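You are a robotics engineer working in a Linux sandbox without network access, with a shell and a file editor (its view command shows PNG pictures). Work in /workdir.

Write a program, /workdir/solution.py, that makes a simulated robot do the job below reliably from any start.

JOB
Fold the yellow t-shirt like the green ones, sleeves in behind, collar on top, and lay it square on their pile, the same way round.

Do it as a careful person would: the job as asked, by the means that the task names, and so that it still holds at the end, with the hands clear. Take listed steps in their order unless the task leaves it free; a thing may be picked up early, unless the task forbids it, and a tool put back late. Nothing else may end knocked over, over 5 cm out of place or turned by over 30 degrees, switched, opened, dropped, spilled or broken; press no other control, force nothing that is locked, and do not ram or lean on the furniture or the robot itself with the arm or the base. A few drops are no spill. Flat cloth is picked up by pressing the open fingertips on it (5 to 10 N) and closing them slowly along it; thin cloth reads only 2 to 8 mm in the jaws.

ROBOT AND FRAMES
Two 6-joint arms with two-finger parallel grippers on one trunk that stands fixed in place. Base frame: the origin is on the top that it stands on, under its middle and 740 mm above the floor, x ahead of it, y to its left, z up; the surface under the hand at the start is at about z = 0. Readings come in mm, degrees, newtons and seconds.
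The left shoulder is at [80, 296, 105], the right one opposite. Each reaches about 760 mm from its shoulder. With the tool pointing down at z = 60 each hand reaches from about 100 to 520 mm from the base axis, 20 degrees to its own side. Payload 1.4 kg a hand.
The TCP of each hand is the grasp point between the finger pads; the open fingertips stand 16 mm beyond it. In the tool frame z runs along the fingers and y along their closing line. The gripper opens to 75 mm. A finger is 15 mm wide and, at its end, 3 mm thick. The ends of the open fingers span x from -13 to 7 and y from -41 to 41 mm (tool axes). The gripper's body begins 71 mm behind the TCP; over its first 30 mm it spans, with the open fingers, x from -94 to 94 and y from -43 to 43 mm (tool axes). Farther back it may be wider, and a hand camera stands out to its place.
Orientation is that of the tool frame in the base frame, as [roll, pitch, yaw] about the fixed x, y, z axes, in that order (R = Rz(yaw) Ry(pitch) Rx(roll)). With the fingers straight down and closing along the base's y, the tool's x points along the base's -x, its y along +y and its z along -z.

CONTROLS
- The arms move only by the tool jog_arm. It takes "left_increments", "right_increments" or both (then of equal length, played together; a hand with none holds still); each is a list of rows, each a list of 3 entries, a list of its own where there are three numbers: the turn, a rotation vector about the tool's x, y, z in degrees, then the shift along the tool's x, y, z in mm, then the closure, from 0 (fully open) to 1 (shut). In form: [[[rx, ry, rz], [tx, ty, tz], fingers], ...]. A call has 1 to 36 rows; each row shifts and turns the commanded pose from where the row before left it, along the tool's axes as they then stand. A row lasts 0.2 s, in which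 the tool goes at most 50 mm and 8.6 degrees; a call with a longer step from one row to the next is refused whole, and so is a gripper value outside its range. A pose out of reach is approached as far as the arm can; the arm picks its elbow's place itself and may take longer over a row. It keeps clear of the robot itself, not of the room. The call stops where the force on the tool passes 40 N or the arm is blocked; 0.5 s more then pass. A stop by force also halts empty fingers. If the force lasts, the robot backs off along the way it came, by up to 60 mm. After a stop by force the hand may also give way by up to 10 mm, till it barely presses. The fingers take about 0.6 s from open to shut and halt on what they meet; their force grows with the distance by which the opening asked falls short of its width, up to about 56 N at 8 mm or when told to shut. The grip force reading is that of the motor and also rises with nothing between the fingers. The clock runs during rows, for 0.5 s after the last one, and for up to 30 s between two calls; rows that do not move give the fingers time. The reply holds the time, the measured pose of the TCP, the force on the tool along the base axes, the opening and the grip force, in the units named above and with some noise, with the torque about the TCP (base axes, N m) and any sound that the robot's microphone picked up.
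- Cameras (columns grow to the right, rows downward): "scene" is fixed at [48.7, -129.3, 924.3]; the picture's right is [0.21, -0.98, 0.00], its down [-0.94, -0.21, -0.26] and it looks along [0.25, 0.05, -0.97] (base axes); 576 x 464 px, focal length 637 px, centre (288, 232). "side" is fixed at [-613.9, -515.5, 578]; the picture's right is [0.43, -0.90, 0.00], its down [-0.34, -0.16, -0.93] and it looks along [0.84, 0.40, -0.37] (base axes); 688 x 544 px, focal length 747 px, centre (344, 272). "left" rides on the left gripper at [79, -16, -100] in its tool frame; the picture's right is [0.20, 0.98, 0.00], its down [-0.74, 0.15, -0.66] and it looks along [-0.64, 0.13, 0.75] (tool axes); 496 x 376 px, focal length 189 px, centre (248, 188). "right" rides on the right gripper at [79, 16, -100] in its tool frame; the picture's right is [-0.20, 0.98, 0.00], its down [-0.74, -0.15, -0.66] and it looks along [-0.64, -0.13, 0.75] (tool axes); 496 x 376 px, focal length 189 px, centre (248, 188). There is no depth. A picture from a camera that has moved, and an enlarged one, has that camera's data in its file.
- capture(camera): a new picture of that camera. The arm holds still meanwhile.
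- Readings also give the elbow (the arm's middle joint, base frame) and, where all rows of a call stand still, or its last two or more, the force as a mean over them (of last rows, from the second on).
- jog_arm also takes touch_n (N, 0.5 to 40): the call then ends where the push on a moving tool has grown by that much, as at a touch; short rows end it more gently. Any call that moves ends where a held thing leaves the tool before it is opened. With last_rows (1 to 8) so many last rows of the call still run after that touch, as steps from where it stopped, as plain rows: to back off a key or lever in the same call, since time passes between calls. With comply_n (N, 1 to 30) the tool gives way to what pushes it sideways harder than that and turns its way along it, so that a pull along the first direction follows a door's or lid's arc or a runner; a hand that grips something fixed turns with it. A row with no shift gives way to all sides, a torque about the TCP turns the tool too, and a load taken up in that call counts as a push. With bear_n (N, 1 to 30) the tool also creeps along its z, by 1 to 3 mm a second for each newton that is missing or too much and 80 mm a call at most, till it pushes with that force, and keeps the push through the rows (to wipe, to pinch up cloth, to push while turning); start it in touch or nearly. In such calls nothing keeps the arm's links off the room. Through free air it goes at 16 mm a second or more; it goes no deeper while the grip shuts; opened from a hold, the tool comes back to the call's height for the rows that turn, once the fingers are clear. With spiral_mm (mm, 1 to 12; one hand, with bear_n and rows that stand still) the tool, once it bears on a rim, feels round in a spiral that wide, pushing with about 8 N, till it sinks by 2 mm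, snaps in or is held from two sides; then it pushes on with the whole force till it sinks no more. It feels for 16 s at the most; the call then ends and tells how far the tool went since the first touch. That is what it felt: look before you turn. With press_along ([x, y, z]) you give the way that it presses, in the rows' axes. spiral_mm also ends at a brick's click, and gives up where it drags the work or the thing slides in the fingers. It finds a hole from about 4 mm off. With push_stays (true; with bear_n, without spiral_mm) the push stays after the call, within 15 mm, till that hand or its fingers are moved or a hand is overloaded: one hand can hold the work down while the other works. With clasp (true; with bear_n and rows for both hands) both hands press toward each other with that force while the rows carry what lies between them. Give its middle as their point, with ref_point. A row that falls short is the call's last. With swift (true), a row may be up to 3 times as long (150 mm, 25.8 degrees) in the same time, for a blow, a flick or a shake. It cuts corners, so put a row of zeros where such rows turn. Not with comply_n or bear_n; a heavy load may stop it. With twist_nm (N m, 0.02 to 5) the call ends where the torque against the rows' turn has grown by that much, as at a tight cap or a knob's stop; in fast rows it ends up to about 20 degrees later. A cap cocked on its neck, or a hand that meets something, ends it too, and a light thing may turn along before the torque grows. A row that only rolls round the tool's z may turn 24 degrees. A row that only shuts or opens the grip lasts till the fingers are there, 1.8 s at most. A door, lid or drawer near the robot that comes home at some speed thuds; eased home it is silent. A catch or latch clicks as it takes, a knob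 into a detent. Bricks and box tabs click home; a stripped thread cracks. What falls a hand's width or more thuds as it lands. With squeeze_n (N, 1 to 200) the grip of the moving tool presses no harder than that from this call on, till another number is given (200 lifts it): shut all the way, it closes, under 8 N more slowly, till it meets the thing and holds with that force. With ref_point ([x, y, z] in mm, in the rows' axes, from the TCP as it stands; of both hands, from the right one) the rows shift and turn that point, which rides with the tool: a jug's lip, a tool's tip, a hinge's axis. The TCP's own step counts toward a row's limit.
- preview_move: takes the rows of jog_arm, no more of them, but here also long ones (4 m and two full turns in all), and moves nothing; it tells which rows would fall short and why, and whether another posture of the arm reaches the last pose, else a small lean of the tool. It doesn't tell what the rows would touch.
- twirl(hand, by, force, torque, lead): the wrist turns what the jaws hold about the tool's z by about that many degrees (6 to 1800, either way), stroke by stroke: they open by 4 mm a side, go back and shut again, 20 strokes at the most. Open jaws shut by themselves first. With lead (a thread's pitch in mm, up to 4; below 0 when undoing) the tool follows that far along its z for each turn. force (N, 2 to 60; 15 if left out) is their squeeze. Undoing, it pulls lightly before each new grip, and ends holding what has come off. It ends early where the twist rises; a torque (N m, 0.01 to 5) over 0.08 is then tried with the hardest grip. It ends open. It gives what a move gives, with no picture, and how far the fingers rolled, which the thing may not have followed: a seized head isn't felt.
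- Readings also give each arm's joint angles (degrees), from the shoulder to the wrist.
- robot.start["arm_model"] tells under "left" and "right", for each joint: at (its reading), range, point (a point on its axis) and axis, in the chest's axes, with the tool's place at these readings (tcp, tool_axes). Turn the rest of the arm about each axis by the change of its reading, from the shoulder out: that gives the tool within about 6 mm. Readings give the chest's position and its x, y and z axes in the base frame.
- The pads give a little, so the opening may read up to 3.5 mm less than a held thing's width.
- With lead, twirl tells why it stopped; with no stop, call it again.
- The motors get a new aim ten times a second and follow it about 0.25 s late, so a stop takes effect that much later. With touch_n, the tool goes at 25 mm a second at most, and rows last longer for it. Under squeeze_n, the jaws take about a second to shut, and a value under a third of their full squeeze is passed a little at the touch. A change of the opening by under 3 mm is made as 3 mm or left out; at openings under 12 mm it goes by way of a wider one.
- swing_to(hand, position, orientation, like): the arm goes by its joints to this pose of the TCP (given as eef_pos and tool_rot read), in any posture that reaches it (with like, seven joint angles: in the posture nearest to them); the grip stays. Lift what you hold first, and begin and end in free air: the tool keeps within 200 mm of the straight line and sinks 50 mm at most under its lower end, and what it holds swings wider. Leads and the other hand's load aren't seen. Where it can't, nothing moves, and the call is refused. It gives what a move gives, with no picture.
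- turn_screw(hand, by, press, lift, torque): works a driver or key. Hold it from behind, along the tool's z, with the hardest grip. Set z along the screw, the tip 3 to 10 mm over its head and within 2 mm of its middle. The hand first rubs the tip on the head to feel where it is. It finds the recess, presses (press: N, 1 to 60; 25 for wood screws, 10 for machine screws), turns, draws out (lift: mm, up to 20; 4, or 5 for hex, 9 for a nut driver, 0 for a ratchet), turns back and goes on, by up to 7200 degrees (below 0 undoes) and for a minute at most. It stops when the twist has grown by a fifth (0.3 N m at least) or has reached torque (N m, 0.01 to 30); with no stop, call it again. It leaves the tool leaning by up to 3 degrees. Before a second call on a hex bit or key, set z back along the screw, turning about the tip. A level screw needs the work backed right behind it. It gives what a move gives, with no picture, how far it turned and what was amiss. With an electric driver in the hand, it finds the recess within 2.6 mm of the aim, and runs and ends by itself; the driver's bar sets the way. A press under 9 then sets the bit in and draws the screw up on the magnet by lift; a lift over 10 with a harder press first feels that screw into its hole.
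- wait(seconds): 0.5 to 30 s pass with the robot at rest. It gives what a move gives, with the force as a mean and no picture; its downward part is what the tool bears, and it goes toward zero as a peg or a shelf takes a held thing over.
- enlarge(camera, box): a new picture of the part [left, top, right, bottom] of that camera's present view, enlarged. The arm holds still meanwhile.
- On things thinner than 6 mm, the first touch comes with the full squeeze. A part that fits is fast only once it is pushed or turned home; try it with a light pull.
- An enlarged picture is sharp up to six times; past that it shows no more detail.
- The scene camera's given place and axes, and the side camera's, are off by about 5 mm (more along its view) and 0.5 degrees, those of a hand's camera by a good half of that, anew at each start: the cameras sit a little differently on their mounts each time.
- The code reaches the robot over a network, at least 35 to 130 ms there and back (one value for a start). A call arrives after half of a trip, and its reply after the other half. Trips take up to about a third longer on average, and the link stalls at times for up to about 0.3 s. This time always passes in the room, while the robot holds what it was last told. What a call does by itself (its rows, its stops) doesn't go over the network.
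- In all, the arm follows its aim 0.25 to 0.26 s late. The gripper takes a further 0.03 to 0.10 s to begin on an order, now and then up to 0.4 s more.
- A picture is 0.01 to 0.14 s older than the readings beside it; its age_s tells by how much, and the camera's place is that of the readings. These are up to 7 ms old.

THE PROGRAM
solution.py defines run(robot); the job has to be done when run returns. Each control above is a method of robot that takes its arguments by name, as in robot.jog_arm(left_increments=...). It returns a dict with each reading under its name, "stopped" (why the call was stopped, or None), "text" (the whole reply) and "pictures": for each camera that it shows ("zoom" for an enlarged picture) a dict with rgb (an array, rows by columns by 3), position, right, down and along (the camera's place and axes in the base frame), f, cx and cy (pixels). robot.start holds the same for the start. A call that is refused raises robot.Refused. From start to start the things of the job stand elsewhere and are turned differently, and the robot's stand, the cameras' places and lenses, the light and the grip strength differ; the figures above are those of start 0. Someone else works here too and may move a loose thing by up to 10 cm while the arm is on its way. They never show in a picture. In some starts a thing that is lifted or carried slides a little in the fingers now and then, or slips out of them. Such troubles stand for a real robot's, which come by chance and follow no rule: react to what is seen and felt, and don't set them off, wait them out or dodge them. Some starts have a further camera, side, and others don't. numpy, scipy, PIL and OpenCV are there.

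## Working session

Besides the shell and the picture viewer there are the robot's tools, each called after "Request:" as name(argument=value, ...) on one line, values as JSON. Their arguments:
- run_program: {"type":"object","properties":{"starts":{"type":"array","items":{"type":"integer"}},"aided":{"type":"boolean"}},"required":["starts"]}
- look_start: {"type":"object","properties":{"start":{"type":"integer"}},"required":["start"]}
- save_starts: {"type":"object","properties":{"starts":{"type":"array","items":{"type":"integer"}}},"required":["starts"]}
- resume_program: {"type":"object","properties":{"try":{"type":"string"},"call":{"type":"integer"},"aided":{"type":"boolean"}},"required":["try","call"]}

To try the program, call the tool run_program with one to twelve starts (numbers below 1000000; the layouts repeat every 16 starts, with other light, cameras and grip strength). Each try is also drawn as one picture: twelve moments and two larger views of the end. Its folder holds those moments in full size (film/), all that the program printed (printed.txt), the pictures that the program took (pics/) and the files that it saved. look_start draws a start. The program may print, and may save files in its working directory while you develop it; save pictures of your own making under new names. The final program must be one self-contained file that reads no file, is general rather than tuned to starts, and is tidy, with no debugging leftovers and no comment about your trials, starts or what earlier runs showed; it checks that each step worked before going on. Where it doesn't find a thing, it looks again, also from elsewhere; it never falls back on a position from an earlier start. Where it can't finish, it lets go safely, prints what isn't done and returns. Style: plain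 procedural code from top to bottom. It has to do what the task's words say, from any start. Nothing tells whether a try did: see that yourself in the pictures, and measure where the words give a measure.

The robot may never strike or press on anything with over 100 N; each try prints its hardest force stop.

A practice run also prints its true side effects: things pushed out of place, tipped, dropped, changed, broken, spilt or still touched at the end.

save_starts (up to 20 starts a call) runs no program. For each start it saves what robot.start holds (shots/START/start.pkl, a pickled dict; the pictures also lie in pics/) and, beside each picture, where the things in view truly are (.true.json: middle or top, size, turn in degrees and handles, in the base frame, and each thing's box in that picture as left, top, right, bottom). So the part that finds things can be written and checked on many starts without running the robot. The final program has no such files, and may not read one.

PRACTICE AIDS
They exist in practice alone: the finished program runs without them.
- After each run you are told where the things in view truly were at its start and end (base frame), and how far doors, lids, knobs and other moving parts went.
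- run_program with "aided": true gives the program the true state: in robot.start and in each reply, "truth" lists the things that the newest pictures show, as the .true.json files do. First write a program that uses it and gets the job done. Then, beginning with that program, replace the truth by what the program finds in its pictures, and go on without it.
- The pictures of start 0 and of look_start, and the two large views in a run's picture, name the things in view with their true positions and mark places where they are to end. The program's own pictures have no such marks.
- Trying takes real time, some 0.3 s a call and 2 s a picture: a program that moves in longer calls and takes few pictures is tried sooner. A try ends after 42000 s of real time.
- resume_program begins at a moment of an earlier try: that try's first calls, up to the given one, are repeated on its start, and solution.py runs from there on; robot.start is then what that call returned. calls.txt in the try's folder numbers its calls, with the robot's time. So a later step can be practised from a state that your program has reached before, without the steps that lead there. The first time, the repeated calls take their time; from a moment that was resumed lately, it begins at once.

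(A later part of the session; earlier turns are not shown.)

View /workdir/v/a.png

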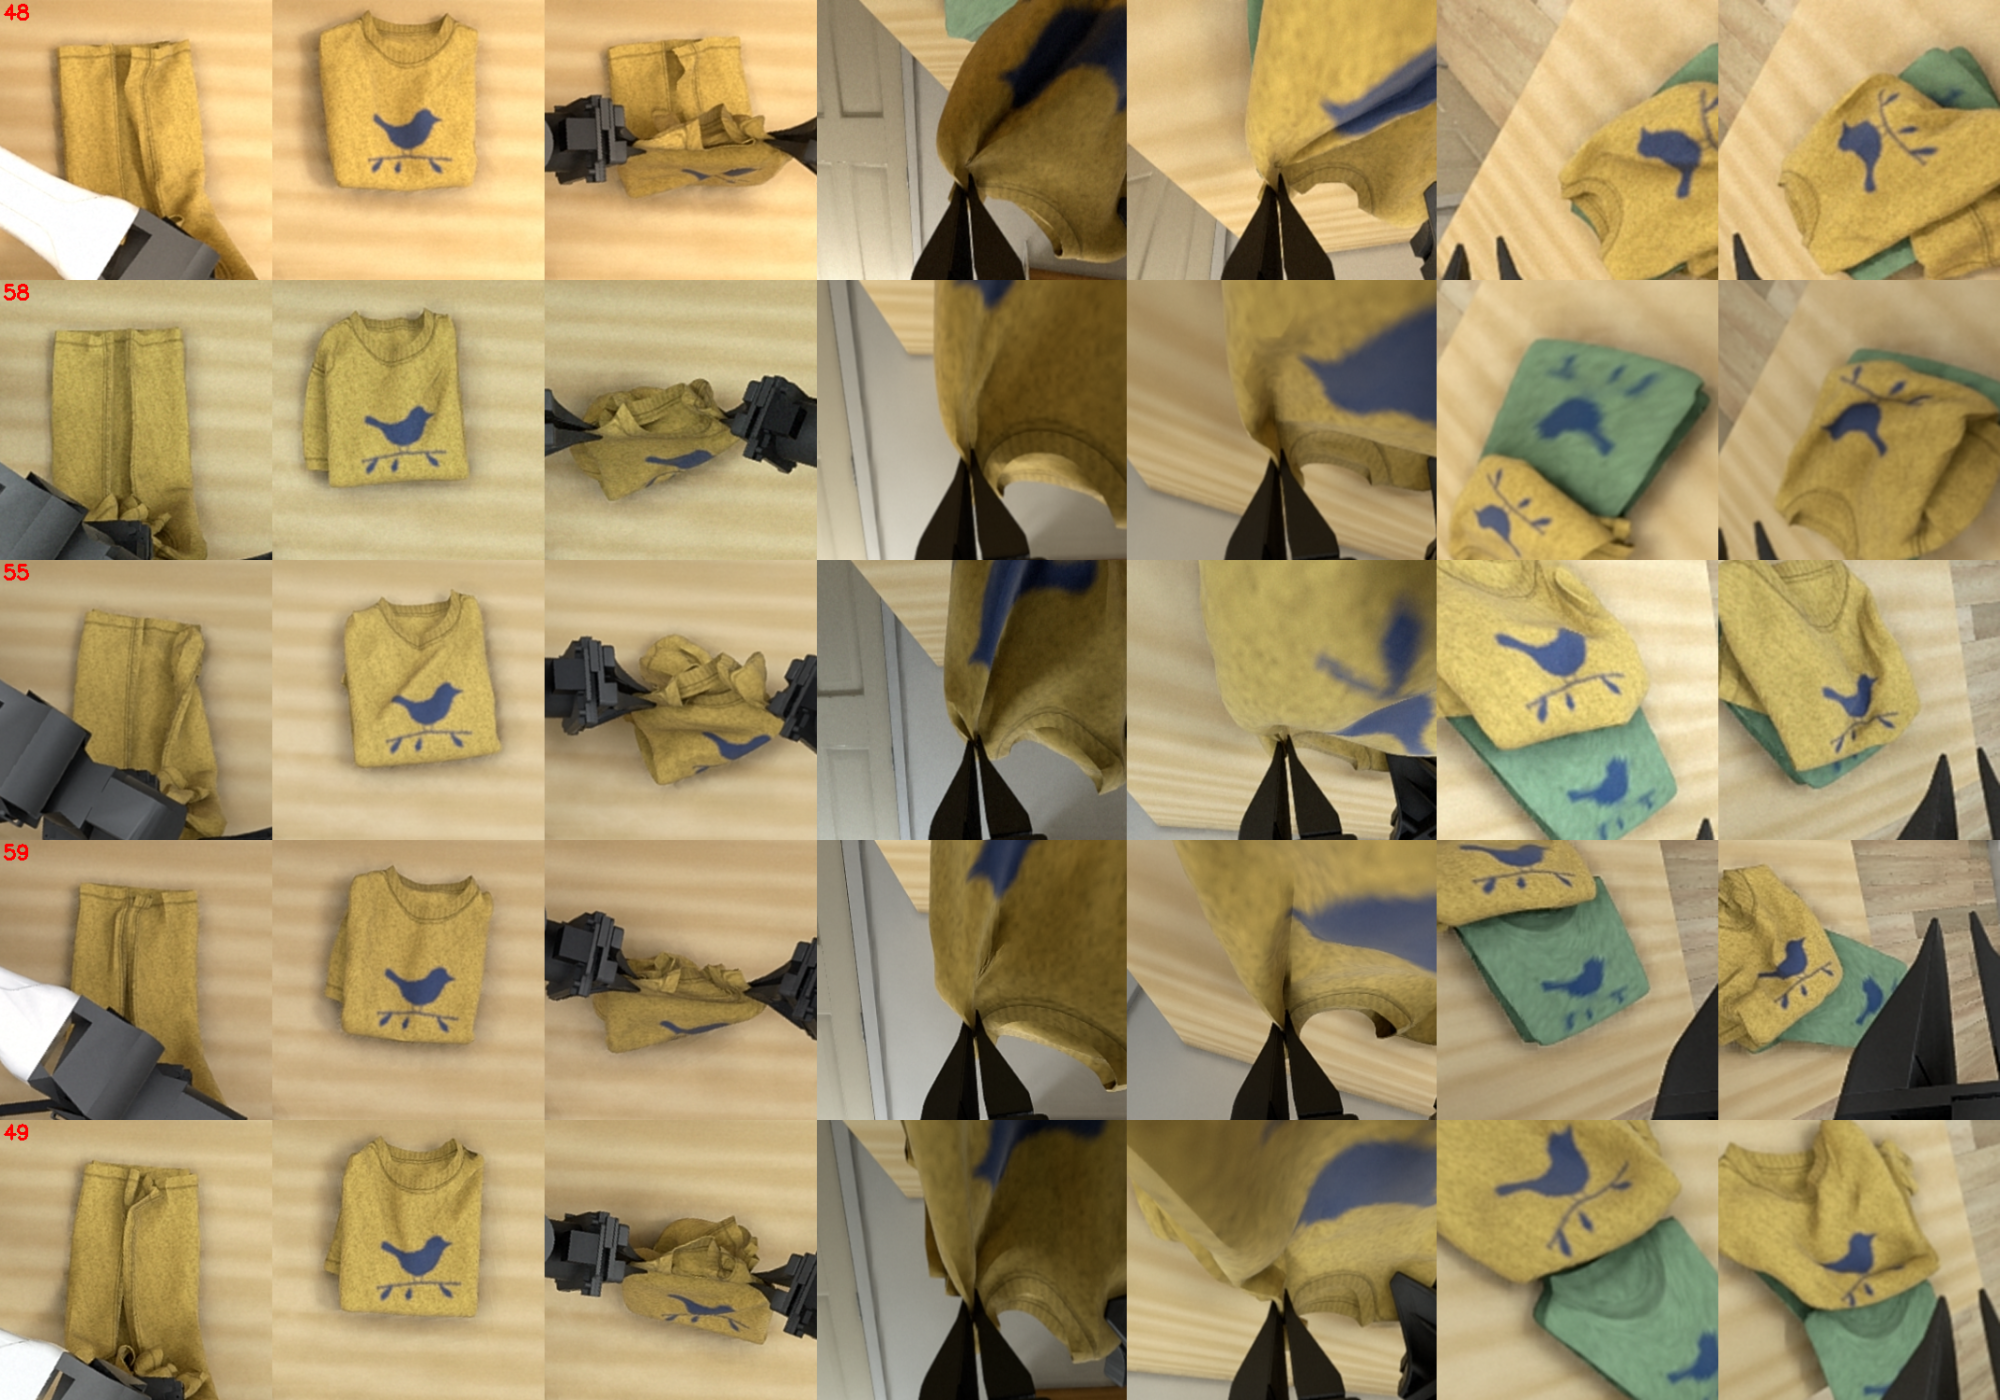

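```bash
cd /workdir && ls && wc -l parts/*.py && cat parts/05_dev.py parts/10_arm.py
```

```text
L.py
b.sh
bs.py
bv.py
ed.py
exp.py
exp_016.py
exp_side.py
fv.py
hd.py
hd2.py
hd3.py
hv.py
kin.py
m2.py
mock.py
motion.py
packs.py
parts
parts_017
parts_018
parts_019
parts_026
parts_029
parts_old
pics
pv.py
runs
rv.py
rv2.py
s1.py
s2.py
s3.py
shots
solution.py
start0
sv.py
sv2.py
t.py
t2.py
tp.py
util.py
v
vw.py
x_fold.py
x_hang.py
x_res.py
   44 parts/05_dev.py
  258 parts/10_arm.py
  241 parts/20_hands.py
  187 parts/30_sight.py
   95 parts/40_pile.py
  198 parts/50_spread.py
  166 parts/60_fold.py
  230 parts/70_stack.py
   52 parts/80_job.py
 1471 total
CAP = 260.0
import numpy as np; np.set_printoptions(suppress=True, linewidth=250)
def log(*a):
    with open("log.txt", "a") as f:
        print(*a, file=f)


def check_paths(paths):
    if last["time"] > CAP and not room.get("capped"):
        room["capped"] = True
        raise Unfinished("time cap")
    for h, p in paths.items():
        s = slack(h, p)
        if s.min() < -2.5: log("REACH", h, s.min().round(1), p[s.argmin()].round())
    both = [paths.get(h, aim[h][None]) for h in SIDE]
    n = max(len(b) for b in both)
    g = arms_apart(*[b[np.minimum(np.arange(n), len(b) - 1)] for b in both])
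    if g.min() < 22: log("ARMS", g.min().round(), g.argmin(), n, [b[min(g.argmin(), len(b) - 1), :6].round().astype(int).tolist() for b in both])


def show(tag="", hands=("left", "right")):
    log(tag, last["time"], *[f"{h[0]} {measured(h)[:6].round().astype(int).tolist()} e{(measured(h)-aim[h])[:3].round().astype(int).tolist()} gap {last[h+'_finger_gap']}".replace(", ", ",") for h in hands])


def told(r):
    for t in r.get("truth", []):
        if "yellow" in t["name"]:
            log("   truth", str([t["own_corners"], t["neck"], t["lies_open"], t["top_z"], t["corners"]]).replace(".0,", ",").replace(".0]", "]").replace(" ", ""))
        elif "green" in t["name"] and t["centre"][2] > 20 and room.get("green") != t["centre"]:
            room["green"] = t["centre"]; log("   green", t["centre"], t["yaw"])


def boxed(b):
    log("BOX", last["time"], b["middle"].round(), round(heading(b["axis"])), b["size"].round(), round(b["fill"], 2), round(b["out"]))


def peek(robot):
    p = 0.5 * (aim["left"][:3] + aim["right"][:3]); p[2] = max(p[2] - 110, 60)
    if room.get("side"):
        u, z = project(room["side"], p); r = 230 * room["side"]["f"] / z
        told(robot.enlarge(camera="side", box=[int(max(0, u[0] - r)), int(max(0, u[1] - r)), int(min(688, u[0] + r)), int(min(544, u[1] + r))]))
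    told(robot.capture(camera="right")); robot.capture(camera="left")


import cv2
import numpy as np
from scipy import interpolate, ndimage, optimize, spatial
from scipy.spatial.transform import Rotation as Rot

# ---------------------------------------------------------------- the arms
# A hand's pose is [x, y, z, tilt, lean, spin, closure]: the fingertips stand at x, y, z; the fingers
# tilt from straight down away from the arm's base, lean sideways, and spin about themselves.

SIDE = {"left": 1.0, "right": -1.0}
OTHER = {"left": "right", "right": "left"}
DOWN = np.diag([-1.0, 1.0, -1.0])
UPPER_ARM, FOREARM, FOREARM_BEND = 264.0, 252.2, 13.76
WRIST, HAND, HAND_OFFSET = 74.0, 165.7, 44.5
FINGERTIPS = np.array([-3.0, 0.0, 16.0])
JOINT_LOW = np.array([-135.0, -83.0, 7.0, -84.0, 8.0, -113.0])
JOINT_HIGH = np.array([135.0, 113.0, 169.0, 84.0, 172.0, 113.0])
MAST = np.array([[0.0, 0.0, 0.0], [0.0, 0.0, 70.0], [-200.0, 0.0, 750.0]])
UP = np.array([0.0, 0.0, 1.0])

room = {"wall": (np.array([0.70, 0.714, 0.0]), 541.0)}
aim = {}
last = {}


class Unfinished(Exception):
    """The job cannot go on; the message tells why."""


def unit(v):
    return np.asarray(v, float) / max(np.linalg.norm(v), 1e-9)


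def heading(v):
    return np.degrees(np.arctan2(v[1], v[0]))


def toward(degrees):
    return np.array([np.cos(np.radians(degrees)), np.sin(np.radians(degrees))])


def left_of(v):
    return np.array([-v[1], v[0]])


def wrap(degrees):
    return (degrees + 180.0) % 360.0 - 180.0


def foot(hand):
    return np.array([60.0, 300.0 * SIDE[hand], 0.0])


def reach(hand, p):
    return np.linalg.norm(p[:2] - foot(hand)[:2])


def facing(hand, p):
    p = np.asarray(p, float)
    return np.degrees(np.arctan2(p[..., 1] - foot(hand)[1], p[..., 0] - foot(hand)[0]))


def axes_of(hand, poses):
    """Tool axes (n, 3, 3) of poses (n, 7)."""
    poses = np.atleast_2d(poses)
    wrist = Rot.from_euler("YXZ", poses[:, 3:6] * [-1, 1, -1], degrees=True)
    return (Rot.from_euler("z", facing(hand, poses)[:, None], degrees=True) * wrist).as_matrix() @ DOWN


def pose_of(hand, p, axes, closure):
    """The pose with the fingertips at p and these tool axes; or one pose for each of many axes."""
    turned = Rot.from_euler("z", -facing(hand, p), degrees=True) * Rot.from_matrix(axes @ DOWN)
    poses = np.zeros(np.shape(axes)[:-2] + (7,))
    poses[..., :3], poses[..., 3:6], poses[..., 6] = p, turned.as_euler("YXZ", degrees=True) * [-1, 1, -1], closure
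    return poses


def posture(hand, poses):
    """Joint angles and the places of the arm's parts for poses (n, 7)."""
    poses = np.atleast_2d(poses)
    R = axes_of(hand, poses)
    p = poses[:, :3] - R @ FINGERTIPS
    x, z = R[:, :, 0], R[:, :, 2]
    root = foot(hand) + 105.0 * UP
    w = p - HAND_OFFSET * x - HAND * z - root
    yaw = np.arctan2(w[:, 1], w[:, 0])
    out = np.stack([np.cos(yaw), np.sin(yaw), 0 * yaw], 1)
    pitch = np.arctan2((z * out).sum(1), z[:, 2]) % (2 * np.pi)
    r = (w * out).sum(1) - 20.0 - WRIST * np.sin(pitch)
    h = w[:, 2] - WRIST * np.cos(pitch)
    cosine = (r * r + h * h - UPPER_ARM ** 2 - FOREARM ** 2) / (2 * UPPER_ARM * FOREARM)
    bend = np.arccos(np.clip(cosine, -1, 1))
    shoulder = np.arctan2(r, h) - np.arctan2(FOREARM * np.sin(bend), UPPER_ARM + FOREARM * np.cos(bend))
    elbow = bend + np.radians(FOREARM_BEND)
    x0 = np.cos(pitch)[:, None] * out - np.sin(pitch)[:, None] * UP
    roll = np.arctan2((x * np.cross(z, x0)).sum(1), (x * x0).sum(1))
    swing = np.arccos(np.clip((z * np.cross(UP, out)).sum(1), -1, 1))
    angles = np.degrees(np.stack([yaw, shoulder, elbow, pitch - shoulder - elbow, swing, roll], 1))
    parts = {
        "shoulder": root + 20.0 * out,
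        "elbow": root + (20.0 + UPPER_ARM * np.sin(shoulder))[:, None] * out + UPPER_ARM * np.cos(shoulder)[:, None] * UP,
        "wrist": root + (20.0 + r)[:, None] * out + h[:, None] * UP,
        "cuff": root + w,
        "body": p + R @ np.array([-44.0, 0.0, -90.0]),
        "camera": p + R @ np.array([79.0, -16.0 * SIDE[hand], -100.0]),
        "motor": root + w - 50.0 * x0,
        "tip": poses[:, :3],
    }
    return angles, 200.0 * (np.interp(poses[:, 2], [15.0, 40.0, 160.0], [0.68, 0.84, 0.95]) - cosine), parts


def segment_distance(p, a, b):
    d = b - a
    s = np.clip(((p - a) * d).sum(-1) / (d * d).sum(-1), 0, 1)
    return np.linalg.norm(p - a - s[..., None] * d, axis=-1)


def slack(hand, poses):
    """How far poses stay inside the joints' ranges and clear of robot and room; below 0 they don't."""
    angles, stretch, parts = posture(hand, poses)
    normal, wall = room["wall"]
    gaps = [segment_distance(parts["camera"], parts["shoulder"], parts["elbow"]) - 62.0,
            np.linalg.norm(parts["camera"] - parts["shoulder"], axis=1) - 85.0,
            parts["camera"][:, 2] - 32.0, parts["body"][:, 2] - 48.0]
    for name, radius in (("tip", 22.0), ("camera", 28.0), ("body", 62.0), ("cuff", 50.0), ("motor", 45.0), ("wrist", 55.0)):
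        at = parts[name]
        gaps += [wall - 10.0 - radius - at @ normal,
                 segment_distance(at, foot(hand), foot(hand) + 105.0 * UP) - 45.0 - radius,
                 segment_distance(at, MAST[0], MAST[1]) - 55.0 - radius,
                 segment_distance(at, MAST[1], MAST[2]) - 28.0 - radius]
    in_range = np.minimum(angles - JOINT_LOW, JOINT_HIGH - angles).min(1)
    return np.minimum(np.minimum(in_range, stretch), np.min(gaps, axis=0) / 2.0)


def arm_balls(hand, poses):
    """The arm as a chain of balls: middles (n, m, 3) and radii (m)."""
    parts = posture(hand, poses)[2]
    balls = [(parts["camera"], 26.0), (parts["body"], 60.0), (parts["cuff"], 48.0), (parts["motor"], 42.0), (parts["tip"], 14.0),
             (0.5 * (parts["tip"] + parts["body"]), 38.0)]
    for a, b in (("shoulder", "elbow"), ("elbow", "wrist")):
        balls += [(parts[a] + s * (parts[b] - parts[a]) + 20.0 * UP, 48.0) for s in (0.25, 0.5, 0.75, 1.0)]
    return np.stack([b[0] for b in balls], 1), np.array([b[1] for b in balls])


def arms_apart(left, right):
    """The gap between the two arms for paired poses."""
    a, ra = arm_balls("left", left)
    b, rb = arm_balls("right", right)
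    return (np.linalg.norm(a[:, :, None] - b[:, None], axis=3) - ra[:, None] - rb).min((1, 2))


def within_reach(hand, poses):
    """The poses, each with its tilt changed as little as the arm needs."""
    poses = np.array(np.atleast_2d(poses), float)
    changes = np.array(sorted(np.arange(-60.0, 121.0, 3.0), key=abs))
    tried = np.repeat(poses[:, None], len(changes), 1)
    tried[:, :, 3] += changes
    room_left = slack(hand, tried.reshape(-1, 7)).reshape(len(poses), -1)
    return tried[np.arange(len(poses)), np.argmax(np.minimum(room_left, 0.0), axis=1)]


def plan_paths(routes, speed):
    """One pose a row for each hand, through its waypoints; the hands pass their waypoints together."""
    count = max(len(r) for r in routes.values())
    points = {h: np.array([aim[h]] + [r[min(i, len(r) - 1)] for i in range(count)], float)
              for h, r in routes.items()}
    spans = np.max([np.abs(np.diff(w, axis=0) * [1, 1, 1, 3, 3, 3, 60]).max(1) for w in points.values()], axis=0)
    marks = np.concatenate([[0.0]] + [i + np.linspace(0, 1, int(s / 12.0) + 2)[1:] for i, s in enumerate(spans)])
    fine, cost = {}, np.full(len(marks) - 1, 1e-4)
    for hand, w in points.items():
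        path = within_reach(hand, np.stack([np.interp(marks, np.arange(count + 1), c) for c in w.T], 1))
        path[1:-1, 3] = ndimage.uniform_filter1d(path[:, 3], 3, mode="nearest")[1:-1]
        path[0] = w[0]
        R = Rot.from_matrix(axes_of(hand, path))
        turn = np.degrees((R[:-1].inv() * R[1:]).magnitude())
        shift = np.linalg.norm(np.diff(path[:, :3] - R.apply(FINGERTIPS), axis=0), axis=1)
        cost = np.max([cost, shift / (0.2 * speed), turn / (8.0 if speed <= 245 else 16.0), np.abs(np.diff(path[:, 6])) / 0.34], axis=0)
        fine[hand] = path
    clock = np.concatenate([[0.0], np.cumsum(cost)])
    ticks = np.linspace(0, clock[-1], int(np.ceil(clock[-1] - 1e-6)) + 1)[1:]
    return {h: np.stack([np.interp(ticks, clock, c) for c in path.T], 1) for h, path in fine.items()}


def measured(hand):
    axes = Rot.from_euler("xyz", last[hand + "_tool_rot"], degrees=True).as_matrix()
    gap = last[hand + "_finger_gap"]
    closure = 1.0 if gap < 12.0 else opening(gap)
    return pose_of(hand, np.array(last[hand + "_eef_pos"], float) + axes @ FINGERTIPS, axes, closure)


def anchor(robot, hand):
    """Makes the commanded pose known again: the hand is sent to where it stands."""
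    aim[hand] = measured(hand)
    try:
        last.update(robot.swing_to(hand=hand, position=last[hand + "_eef_pos"], orientation=last[hand + "_tool_rot"]))
    except robot.Refused as e:
        log("ANCHOR", e)  # DEV
        pass


def rows_of(hand, path):
    """The rows that take a hand from where it is aimed through a path's poses."""
    poses = np.vstack([aim[hand], path])
    R = Rot.from_matrix(axes_of(hand, poses))
    turns = (R[:-1].inv() * R[1:]).as_rotvec(degrees=True)
    shifts = R[:-1].inv().apply(np.diff(poses[:, :3] - R.apply(FINGERTIPS), axis=0))
    return [[t.tolist(), s.tolist(), float(np.clip(c, 0, 1))] for t, s, c in zip(turns, shifts, poses[1:, 6])]


def can_follow(robot, routes):
    """Whether the robot says that the hands would get through these routes."""
    paths = plan_paths(routes, 240.0)
    rows = {h + "_increments": rows_of(h, p[np.unique(np.linspace(0, len(p) - 1, 30).astype(int))]) for h, p in paths.items()}
    try:
        reply = robot.preview_move(**rows)
    except robot.Refused as e:
        log("PREVIEW REFUSED", e)  # DEV
        return True
    log("  preview", [(k, str(v)[:100]) for k, v in reply.items() if "fall short" in k])  # DEV
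    return not any("would fall short" in key for key in reply)


def play(robot, paths):
    """Sends the hands along paths of one pose a row. False if the robot stopped short."""
    count = max(len(p) for p in paths.values())
    paths = {h: np.asarray(p)[np.minimum(np.arange(count), len(p) - 1)] for h, p in paths.items()}
    for first in range(0, count, 36):
        rows = {hand + "_increments": rows_of(hand, path[first:first + 36]) for hand, path in paths.items()}
        swift = any(np.linalg.norm(turn) > 8.55 or np.linalg.norm(shift) > 49.5 for some in rows.values() for turn, shift, _ in some)
        reply = robot.jog_arm(**rows, **({"swift": True} if swift else {}))
        last.update(reply)
        for hand, path in paths.items():
            aim[hand] = np.array(path[first:first + 36][-1])
        if reply["stopped"] or any("out of reach" in key for key in reply):
            log("STOP", reply["stopped"], [str(v)[:90] for k, v in reply.items() if "out of reach" in k], [(measured(h)[:3].round().tolist(), last[h + "_force"]) for h in paths])  # DEV
            for hand in paths:
                anchor(robot, hand)
            return False
    return True


def move(robot, routes, speed=240.0, rest=0):
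    paths = plan_paths(routes, speed)
    check_paths(paths)  # DEV
    return play(robot, {h: np.vstack([p] + [p[-1:]] * rest) for h, p in paths.items()})


def changed(pose, xy=None, z=None, tilt=None, lean=None, spin=None, closure=None):
    """A copy of a pose with some of its values replaced."""
    pose = np.array(pose, float)
    for where, value in ((slice(0, 2), xy), (2, z), (3, tilt), (4, lean), (5, spin), (6, closure)):
        if value is not None:
            pose[where] = value
    return pose


def opening(mm):
    return 1.0 - mm / 75.0
```

```bash
cd /workdir && cat parts/00* parts/20_hands.py parts/30_sight.py
```

```text
# ---------------------------------------------------------------- handling cloth

ELBOW_ROOM = 36.0


def parked(hand):
    """A pose that leaves the table free for the scene camera."""
    return np.array([*{"left": (60.0, 480.0), "right": (130.0, -510.0)}[hand], 110.0, 0.0, 0.0, 0.0, opening(40)])


def ready(hand):
    """The pose by way of which a hand leaves its parking place and returns to it."""
    return changed(parked(hand), xy=foot(hand)[:2] + [190.0, -20.0 * SIDE[hand]], z=130.0)


def grip_choices(hand, xy, closing, leeway, z):
    """Poses that pinch at a point along a heading, as (cost, pose), best first."""
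    ways = np.array([(closing + half + turn, tilt, lean, abs(turn), abs(lean))
                     for half in (0.0, 180.0) for turn in np.arange(-leeway, leeway + 1.0, 15.0)
                     for tilt in np.arange(-60.0, 61.0, 5.0) for lean in (0.0, -10.0, 10.0, -20.0, 20.0)])
    axes = Rot.from_euler("ZYX", np.stack([ways[:, 0] - 90.0, -ways[:, 1], ways[:, 2]], 1), degrees=True).as_matrix() @ DOWN
    poses = pose_of(hand, np.array([xy[0], xy[1], z]), axes, 0.0)
    out = 10.0 * unit(xy - foot(hand)[:2])
    fits = np.min([slack(hand, poses + [*step, 0, 0, 0, 0]) for step in ((0, 0, 0), (*out, 30), (*-out, 30))], axis=0) >= 0
    radial = np.abs(np.sin(np.radians(poses[:, 5]))) * max(reach(hand, xy) - 380.0, 0.0)
    cost = np.abs(ways[:, 1]) + 4.0 * ways[:, 4] + 0.35 * ways[:, 3] + 0.04 * np.abs(poses[:, 5]) + 0.4 * radial
    return [(cost[i], poses[i]) for i in np.argsort(cost) if fits[i]]


def holds(hand):
    return 0.8 < last[hand + "_finger_gap"] < 25.0 and aim[hand][6] > 0.99


def route_to(hand, pose, clear):
    """Waypoints through free air to a pose."""
    route = [changed(aim[hand], z=max(aim[hand][2], clear))]
    if SIDE[hand] * (aim[hand][1] - foot(hand)[1]) > 60.0 and aim[hand][0] < 200.0:
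        route.append(changed(ready(hand), spin=0.4 * pose[5], closure=pose[6]))
    return route + [changed(pose, z=max(pose[2], clear)), pose]


def give_of(hand, xy):
    """How far beyond the fingertips the soft arm has to be sent to press with about 7 N."""
    return 13.0 + 0.04 * max(reach(hand, xy) - 240.0, 0.0)


def droop_of(hand, xy):
    """How much lower than they read the fingertips of a far stretched arm may stand."""
    return 0.12 * max(reach(hand, xy) - 430.0, 0.0)


def closing_line(hand, pose, way):
    """The level direction in which the fingers close, the one of its two senses that lies nearer to way."""
    line = unit(axes_of(hand, pose)[0, :2, 1])
    return line if line @ way > 0 else -line


def pinch(robot, grips, inward, wanted=None, gap=36.0, clear=75.0, press=True):
    """Presses the open fingertips on the cloth and closes them. grips: hand -> pose; inward: hand -> way into the cloth.

    With wanted (hand -> depth) a hand takes an edge: its camera sets one finger about so far inside that edge,
    and the hand moves as it closes, so that this finger stands still.
    Returns the holds: for each hand its pose and how far inside the edge it has closed."""
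    lines = {h: closing_line(h, g, inward[h]) for h, g in grips.items()}
    slides = {h: (0.5 * gap if wanted else 8.0) * line for h, line in lines.items()}
    starts = {h: changed(g, g[:2] - slides[h], closure=opening(gap)) for h, g in grips.items()}
    hovers = {h: changed(s, z=s[2] + 20.0 + droop_of(h, s)) for h, s in starts.items()}
    routes = {h: route_to(h, hover, starts[h][2] + clear) for h, hover in hovers.items()}
    longest = max(len(r) for r in routes.values())
    if not move(robot, {h: r[:1] * (longest - len(r)) + r for h, r in routes.items()}, speed=300.0):
        return {}
    show("  hover", grips)  # DEV
    lows = {h: changed(s, s[:2] - 0.5 * np.clip(measured(h)[:2] - s[:2], -12.0, 12.0),
                       s[2] + (7.0 - 0.8 * give_of(h, s) + 0.5 * droop_of(h, s) if press else 0.0)) for h, s in starts.items()}
    play(robot, {h: np.array([0.5 * (hovers[h] + low), low, low]) for h, low in lows.items()})
    wanted, astray = wanted or dict.fromkeys(grips, 0.0), list(grips) if wanted else []
    depths = dict(wanted)
    for moves_left in (2, 1, 0):
        paths = {}
        for hand in astray:
            inside = edge_under(robot.capture(camera=hand)["pictures"][hand], measured(hand)[:3], lines[hand])
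            depths[hand] = wanted[hand] if inside is None else inside + 0.5 * gap
            log("  edge", hand, inside, measured(hand)[:3].round())  # DEV
            if abs(wanted[hand] - depths[hand]) > 7.0 and moves_left:
                top = max(hovers[hand][2], measured(hand)[2] + 16.0)
                lifted = changed(lows[hand], z=top)
                step = np.clip(wanted[hand] - depths[hand], -25.0, 25.0) * lines[hand]
                lows[hand] = within_reach(hand, changed(lows[hand], lows[hand][:2] + step))[0]
                over = changed(lows[hand], z=top)
                paths[hand] = np.array([lifted, lifted, over, 0.5 * (over + lows[hand]), lows[hand], lows[hand]])
        astray = list(paths)
        if paths:
            play(robot, paths)
    held, paths = {}, {}
    for hand, grip in grips.items():
        at, slide = measured(hand), slides[hand]
        held[hand] = changed(grip, at[:2] + slide, at[2], closure=1.0), wanted[hand] + np.clip(depths[hand] - wanted[hand], -10.0, 10.0)
        deeper = max(aim[hand][2] - at[2] + give_of(hand, at), 3.0) if press else 0.0
        pressed = changed(aim[hand], aim[hand][:2] - 0.7 * deeper * unit(at[:2] - foot(hand)[:2]), aim[hand][2] - deeper)
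        paths[hand] = pressed, changed(pressed, pressed[:2] + slide, pressed[2] - 2.0, closure=1.0)
    for _ in range(3):
        pressed = {h: changed(p[0], closure=aim[h][6]) for h, p in paths.items()}
        if play(robot, {h: np.vstack([0.5 * (aim[h] + pressed[h]), np.linspace(pressed[h], p[1], 6), p[1]]) for h, p in paths.items()}):
            break
    show("  pinch", grips)  # DEV
    return held


def take_hold(robot, grips, inward, depths=None, gap=36.0, least=0.0, aside=0.0):
    """Pinches; a hand that holds nothing, or less than least, tries again farther in and aside. Returns the holds, or None."""
    if grips is None:
        log("NO GRIP")  # DEV
        return None
    held = pinch(robot, grips, inward, depths, gap)
    again = {h: changed(g, g[:2] + 6.0 * inward[h] + aside) for h, g in grips.items() if not holds(h) or last[h + "_finger_gap"] < least}
    if again:
        move(robot, {h: [changed(aim[h], closure=opening(30.0)), changed(aim[h], z=grips[h][2] + 50.0, closure=opening(30.0))] for h in again})
        held.update(pinch(robot, again, inward, depths and {h: depths[h] + 6.0 for h in again}, gap + 6.0, 50.0))
    if all(holds(hand) for hand in grips):
        return held
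    let_go(robot)
    return None


def carry(robot, routes, speed, rest=0):
    """Moves hands that hold cloth. If one loses it or is stopped, both set it down and the answer is False."""
    if move(robot, routes, speed, rest) and all(holds(hand) for hand in routes):
        return True
    let_go(robot)
    return False


def set_down(robot, routes, speed):
    """Carries cloth along routes; their last step makes up for how far the soft arms have trailed until then."""
    if not carry(robot, {h: route[:-1] for h, route in routes.items()}, speed):
        return False
    lags = {h: np.clip(aim[h][:2] - measured(h)[:2], -12.0, 12.0) for h in routes}
    return carry(robot, {h: [changed(route[-1], route[-1][:2] + lags[h])] for h, route in routes.items()}, 0.7 * speed)


def held_at(hand, xy, z):
    """The pose of a hand that holds cloth at a point, as upright as it can."""
    return changed(aim[hand], xy, z, tilt=min(aim[hand][3], 20.0), lean=0.0)


def is_parked(hand):
    return np.linalg.norm(aim[hand][:3] - parked(hand)[:3]) < 1.0


def park(robot, leads):
    """Sends hands to their parking places by way of leads (hand -> waypoints); one by one if they are stopped."""
    routes = {h: lead + [ready(h), parked(h)] for h, lead in leads.items() if not is_parked(h)}
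    if not routes or move(robot, routes, speed=300.0):
        return
    for hand in 2 * list(routes):
        clear = changed(aim[hand], aim[hand][:2] + 0.25 * (ready(hand)[:2] - aim[hand][:2]), max(aim[hand][2], 100.0) + 20.0)
        if is_parked(hand) or move(robot, {hand: [clear, ready(hand), parked(hand)]}):
            continue
        axes = axes_of(hand, ready(hand))[0]
        try:
            last.update(robot.swing_to(hand=hand, position=(ready(hand)[:3] - axes @ FINGERTIPS).tolist(),
                                       orientation=Rot.from_matrix(axes).as_euler("xyz", degrees=True).tolist()))
            aim[hand] = changed(ready(hand), closure=aim[hand][6])
        except robot.Refused:
            continue


def let_go(robot, away=None, gap=24.0, hands=tuple(SIDE), stay=False):
    """Lowers what the hands hold, opens them, strokes the cloth out along away (hand -> step) and parks them."""
    shut = [hand for hand in hands if aim[hand][6] > 0.9]
    high = [hand for hand in shut if holds(hand) and aim[hand][2] > 90.0]
    if high:
        move(robot, {h: [changed(aim[h], z=70.0)] for h in high})
    if shut:
        play(robot, {h: np.array([changed(aim[h], z=aim[h][2] + k, closure=opening(gap)) for k in (0.6, 1.2, 1.8)]) for h in shut})
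    leads = {h: 2 * [changed(aim[h], z=max(aim[h][2], 110.0))] for h in hands}
    for hand in shut:
        off = aim[hand][:2] + (away[hand] if away else 0.0)
        leads[hand] = [changed(aim[hand], off, aim[hand][2] + (25.0 if aim[hand][3] < 60.0 else 6.0), closure=opening(gap)),
                       changed(aim[hand], off + 30.0 * unit(ready(hand)[:2] - off), aim[hand][2] + 80.0, closure=opening(gap))]
    if stay:
        move(robot, leads, speed=300.0)
    else:
        park(robot, leads)


def carried(hand, grip, xy, z, upright=1.0, turn=0.0):
    """The pose of a hand that has carried its hold elsewhere, turned it, and come so much of the way upright."""
    spin = grip[5] + wrap(facing(hand, xy) - facing(hand, grip)) - turn
    return changed(grip, xy, z, (1.0 - upright) * grip[3], (1.0 - upright) * grip[4], spin, 1.0)


def grips_for(wishes, z=0.0):
    """The best poses to pinch with, or None. wishes: hand -> (point, closing heading, leeway)."""
    choices = {}
    for hand, (xy, closing, leeway) in wishes.items():
        choices[hand] = grip_choices(hand, np.asarray(xy, float), closing, leeway, z)[:100]
        if not choices[hand]:
            return None
    if len(choices) == 1:
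        return {hand: found[0][1] for hand, found in choices.items()}
    pairs = sorted(((a + b, left, right) for a, left in choices["left"] for b, right in choices["right"]), key=lambda p: p[0])
    clear = arms_apart(np.array([p[1] for p in pairs]), np.array([p[2] for p in pairs])) >= ELBOW_ROOM
    return dict(zip(SIDE, pairs[np.argmax(clear)][1:])) if clear.any() else None


def leaned_apart(routes, gap=ELBOW_ROOM):
    """Routes of both hands, with the hands leaned and spun as little as it takes to keep the arms a gap apart."""
    leans, spins = np.array([(lean, spin) for lean in np.arange(0.0, 41.0, 5.0) for spin in (0.0, -15.0, 15.0)]).T
    i, j = np.indices((len(leans), len(leans))).reshape(2, -1)
    cost = leans[i] ** 2 + leans[j] ** 2 + 2.0 * (spins[i] ** 2 + spins[j] ** 2)
    result = {hand: [] for hand in SIDE}
    for poses in zip(routes["left"], routes["right"]):
        hinge = np.array([*left_of(unit(poses[0][:2] - poses[1][:2])), 0.0])
        tried = []
        for hand, pose in zip(SIDE, poses):
            turns = Rot.from_rotvec(np.outer(leans, SIDE[hand] * hinge), degrees=True) * Rot.from_rotvec(np.outer(spins, UP), degrees=True)
            tried.append(within_reach(hand, pose_of(hand, pose[:3], turns.as_matrix() @ axes_of(hand, pose)[0], pose[6])))
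        fits = np.minimum(slack("left", tried[0]), 0.0)[i] + np.minimum(slack("right", tried[1]), 0.0)[j]
        best = np.argmax(300.0 * (np.minimum(arms_apart(tried[0][i], tried[1][j]), gap) + 3.0 * fits) - cost)
        result["left"].append(tried[0][i[best]])
        result["right"].append(tried[1][j[best]])
    return result


def tipped(hand, pose, way, degrees):
    """The pose with the hand's body leaned toward a level direction."""
    turn = Rot.from_rotvec(degrees * np.array([*left_of(unit(way)), 0.0]), degrees=True)
    return pose_of(hand, pose[:3], turn.as_matrix() @ axes_of(hand, pose)[0], pose[6])


def arc(hand, hold, step, end, rise, tip):
    """Waypoints that carry a held edge over by a step; the hand ends higher by end and leaned that way by tip."""
    lift = 0.5 * give_of(hand, hold)
    route = [changed(hold, z=hold[2] + lift)]
    for s in np.linspace(0.0, 1.0, 7)[1:]:
        z = hold[2] + lift + (end - lift) * s + rise * np.linalg.norm(step) * np.sin(np.pi * s)
        route.append(tipped(hand, carried(hand, hold, hold[:2] + (0.5 - 0.5 * np.cos(np.pi * s)) * step, z, s), step, tip * s))
    return route


# ---------------------------------------------------------------- seeing
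# Pictures are redrawn as seen from straight above, on one grid over the table.

CELL = 2.0
GRID = np.stack(np.meshgrid(np.arange(-160.0, 800.0, CELL), np.arange(-760.0, 620.0, CELL), indexing="ij"), -1)


def project(picture, points):
    """Pixel (column, row) and depth of points (..., 3)."""
    d = np.asarray(points, float) - picture["position"]
    depth = d @ np.asarray(picture["along"], float)
    scale = picture["f"] / np.maximum(depth, 1.0)
    return np.stack([picture["cx"] + scale * (d @ np.asarray(picture["right"], float)),
                     picture["cy"] + scale * (d @ np.asarray(picture["down"], float))], -1), depth


def sample(picture, xy, z):
    """The picture's colours at places (rows, columns, 2) of a level plane, and which of them it shows."""
    pixels, depth = project(picture, np.concatenate([xy, np.full(xy.shape[:2] + (1,), float(z))], -1))
    rgb = np.asarray(picture["rgb"], np.float32)
    shown = (depth > 20.0) & (pixels > 1.0).all(-1) & (pixels < np.array(rgb.shape[1::-1]) - 1.0).all(-1)
    pixels = np.clip(pixels - 0.5, -5.0, 5000.0).astype(np.float32)
    return cv2.remap(cv2.GaussianBlur(rgb, (0, 0), 0.8), pixels[..., 0], pixels[..., 1], cv2.INTER_LINEAR), shown


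def tints(colours):
    """How yellow and how green colours are, whatever their brightness."""
    r, g, b = np.moveaxis(np.log(colours + 4.0), -1, 0)
    return (g - b) - 0.6 * (r - g), g - r


def largest_patch(mask, least=1.0):
    """The largest patch of a mask, with those that have at least this share of its size."""
    labels, count = ndimage.label(ndimage.binary_opening(mask, iterations=1))
    if not count:
        return np.zeros_like(mask)
    sizes = np.bincount(labels.ravel())[1:]
    return ndimage.binary_fill_holes(np.isin(labels, 1 + np.flatnonzero(sizes >= least * sizes.max())))


def yellow_mask(colours, shown, least):
    """Where the yellow cloth is, told from the bare table round it."""
    yellow, green = tints(colours)
    lit = shown & (colours.max(-1) > 0.3 * np.percentile(colours.max(-1)[shown], 80))
    warm = lit & (green < -0.03)
    if warm.sum() < 200:
        return np.zeros_like(shown)
    table, cloth = np.percentile(yellow[warm], [20.0, 99.0])
    if cloth - table < 0.2:
        return np.zeros_like(shown)
    for _ in range(3):
        mask = largest_patch(shown & (green < 0.0) & (colours.max(-1) > 25.0) & (yellow > 0.5 * (table + cloth)), least)
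        rim = ndimage.binary_dilation(mask, iterations=12) & ~ndimage.binary_dilation(mask, iterations=3) & warm
        if mask.sum() < 50 or rim.sum() < 50:
            break
        table, cloth = np.median(yellow[rim]), np.median(yellow[mask])
    return mask


def outline_of(mask):
    contour = max(cv2.findContours(mask.astype(np.uint8), cv2.RETR_EXTERNAL, cv2.CHAIN_APPROX_NONE)[0], key=len)[:, 0]
    return GRID[contour[:, 1], contour[:, 0]]


def on_table(xy):
    normal, wall = room["wall"]
    return (xy @ normal[:2] < wall - 3.0) & (xy @ normal[:2] > -240.0)


def shirt_in(picture, z=4.0, least=1.0):
    """The places that the yellow shirt and its print cover, its outline, and where the bare table shows; or None."""
    colours, shown = sample(picture, GRID, z)
    shown &= on_table(GRID)
    mask = yellow_mask(colours, shown, least) if shown.any() else shown
    if mask.sum() * CELL ** 2 < 4000.0:
        return None
    sealed = ndimage.binary_fill_holes(mask | ndimage.binary_closing(mask, iterations=6))
    printed = ndimage.binary_opening(sealed & (colours[..., 2] > colours[..., 0] + 3.0) & (colours[..., 2] > colours[..., 1]))
    mask = ndimage.binary_fill_holes(mask | printed)
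    warmth, light = np.log((colours[..., 0] + 4.0) / (colours[..., 2] + 4.0)), colours.max(-1)
    bare = shown & ~mask & (warmth > np.median(warmth[shown & ~mask]) - 0.16) & (light > 0.42 * np.median(light[shown]))
    return {"points": GRID[mask], "outline": outline_of(mask), "area": mask.sum() * CELL ** 2, "print": GRID[printed],
            "bare": bare, "picture": picture}


def edges_along(points, origin, axis, stations):
    """The cloth's right and left edges (offsets to the left of an axis) at stations along that axis."""
    along, across = (points - origin) @ axis, (points - origin) @ left_of(axis)
    slices = [across[np.abs(along - v) <= 2.5] for v in stations]
    return np.array([(s.min(), s.max()) if len(s) else (np.nan, np.nan) for s in slices])


def stitched(shirt, middle, inward, offsets, edge):
    """Whether a line of stitches runs just inside an edge; edge is how far inward it lies at offsets from its middle."""
    along, steps = np.arange(offsets[0], offsets[-1]), np.arange(-45.0, 70.0)
    colours, _ = sample(shirt["picture"], middle - along[:, None, None] * left_of(inward) + steps[:, None] * inward, 6.0)
    line = ndimage.gaussian_filter(np.log(colours[..., :2].sum(-1) + 8.0), (4.0, 1.2), order=(0, 2))
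    near = np.abs(steps - np.interp(along, offsets, edge)[:, None] - 16.0) < 8.0
    return np.percentile((line * near).max(1), 15.0) > 0.012


def reach_past(shirt, places, out):
    """How far the cloth reaches past places, along out; nan where something hides its edge."""
    past = np.array([edges_along(shirt["points"], place, -left_of(out), [0.0])[0, 1] for place in places])
    cells = np.nan_to_num((places + np.outer(past + 9.0, out) - GRID[0, 0]) / CELL).astype(int)
    return np.where(shirt["bare"][cells[:, 0], cells[:, 1]], past, np.nan)


def body_frame(shirt, axis):
    """The middle of the hem, the direction to the collar, the width and the length of a shirt that lies flat."""
    points = shirt["points"]
    hem = points.mean(0)
    for _ in range(3):
        hem = hem + axis * np.percentile((points - hem) @ axis, 1.0)
        stations = np.arange(35.0, 230.0, 8.0)
        edges = edges_along(points, hem, axis, stations)
        seen = np.isfinite(edges[:, 0])
        slope, offset = np.polyfit(stations[seen], edges[seen].mean(1), 1)
        hem, axis = hem + offset * left_of(axis), unit(axis + slope * left_of(axis))
    ends = edges_along(points, hem, -left_of(axis), np.arange(-60.0, 61.0, 10.0))
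    start = np.nanmedian(ends[:, 0])
    return {"hem": hem + start * axis, "axis": axis, "width": np.nanmedian(edges[:, 1] - edges[:, 0]) + CELL,
            "length": np.nanpercentile(ends[:, 1], 75) - start + CELL}


def box_of(shirt, axis):
    """The rectangle that a folded shirt fills, with how fully it does and how far anything sticks out of it."""
    origin = shirt["points"].mean(0)
    best = None
    for turn in np.arange(-24.0, 25.0, 1.0):
        way = toward(heading(axis) + turn)
        frame = np.array([way, left_of(way)])
        local = (shirt["points"] - origin) @ frame.T
        low, high = np.percentile(local, [1.5, 98.5], axis=0)
        size = (high - low) / 0.97
        if best is None or size.prod() < best["size"].prod():
            best = {"middle": origin + 0.5 * (low + high) @ frame, "axis": way, "size": size, "fill": shirt["area"] / size.prod(),
                    "out": (np.abs(local - 0.5 * (low + high)) - 0.5 * size).max()}
    return best


def edge_under(picture, tips, inward):
    """How far inside the cloth's edge the point between the fingertips stands, along inward; None if no edge shows."""
    steps = np.arange(-62.0, 62.5, 1.0)
    near = left_of(inward) * np.sign(left_of(inward) @ (np.asarray(picture["position"], float)[:2] - tips[:2]))
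    colours, _ = sample(picture, tips[:2] + steps[None, :, None] * inward + np.arange(6.0, 15.0, 2.0)[:, None, None] * near, tips[2] + 2.0)
    yellow = np.median(tints(colours)[0], axis=0)
    yellow = np.clip(yellow, *np.percentile(yellow, [20.0, 80.0]))
    rise = np.convolve(yellow, np.repeat([1.0, -1.0], 12) / 12.0, "valid")
    return -(steps[np.argmax(rise)] + 11.5) if rise.max() > 0.1 else None


def plate_seen(picture, hand):
    """Where the inner end of an arm's base plate seems to be, and where it is; None if it is out of view."""
    x, y = np.meshgrid(np.arange(-25.0, 145.5, 0.5), np.arange(145.0, 265.5, 0.5), indexing="ij")
    plate = (np.abs(x - foot(hand)[0]) < 35.0) & (y > 200.0)
    colours, shown = sample(picture, np.stack([x, SIDE[hand] * y], -1)[50:-50, 50:-50], 2.0)
    if shown.mean() < 0.3:
        return None
    dark, bright = np.percentile(colours.sum(-1)[shown], [3.0, 80.0])
    vote = shown * np.clip(4.0 * (0.5 * (dark + bright) - colours.sum(-1)) / (bright - dark + 1.0), -1.0, 1.0)
    fit = cv2.matchTemplate(2.0 * plate.astype(np.float32) - 1.0, vote.astype(np.float32), cv2.TM_CCORR) / np.abs(vote).sum()
    if fit.max() < 0.8:
        return None
    shift = 25.0 - 0.5 * np.array(np.unravel_index(np.argmax(fit), fit.shape))
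    place = np.array([foot(hand)[0], 200.0 * SIDE[hand], 2.0])
    return place + [shift[0], SIDE[hand] * shift[1], 0.0], place


def remounted(picture, error):
    """The picture with its camera shifted (mm) and turned (degrees) by error."""
    turn = Rot.from_rotvec(error[3:], degrees=True)
    axes = {k: turn.apply(np.array(picture[k], float)) for k in ("right", "down", "along")}
    return {**picture, **axes, "position": np.asarray(picture["position"], float) + error[:3]}


def scene_error(picture):
    """How the scene camera sits on its mount, judged by the robot's own base plates."""
    marks = [mark for mark in (plate_seen(picture, hand) for hand in SIDE) if mark]

    def misfit(error):
        pixels = [project(remounted(picture, error), true)[0] - project(picture, seen)[0] for seen, true in marks]
        return np.concatenate(pixels + [error / [5.0, 5.0, 8.0, 0.5, 0.5, 0.5]])

    return optimize.least_squares(misfit, np.zeros(6)).xcat: 'parts/00*': No such file or directory
```

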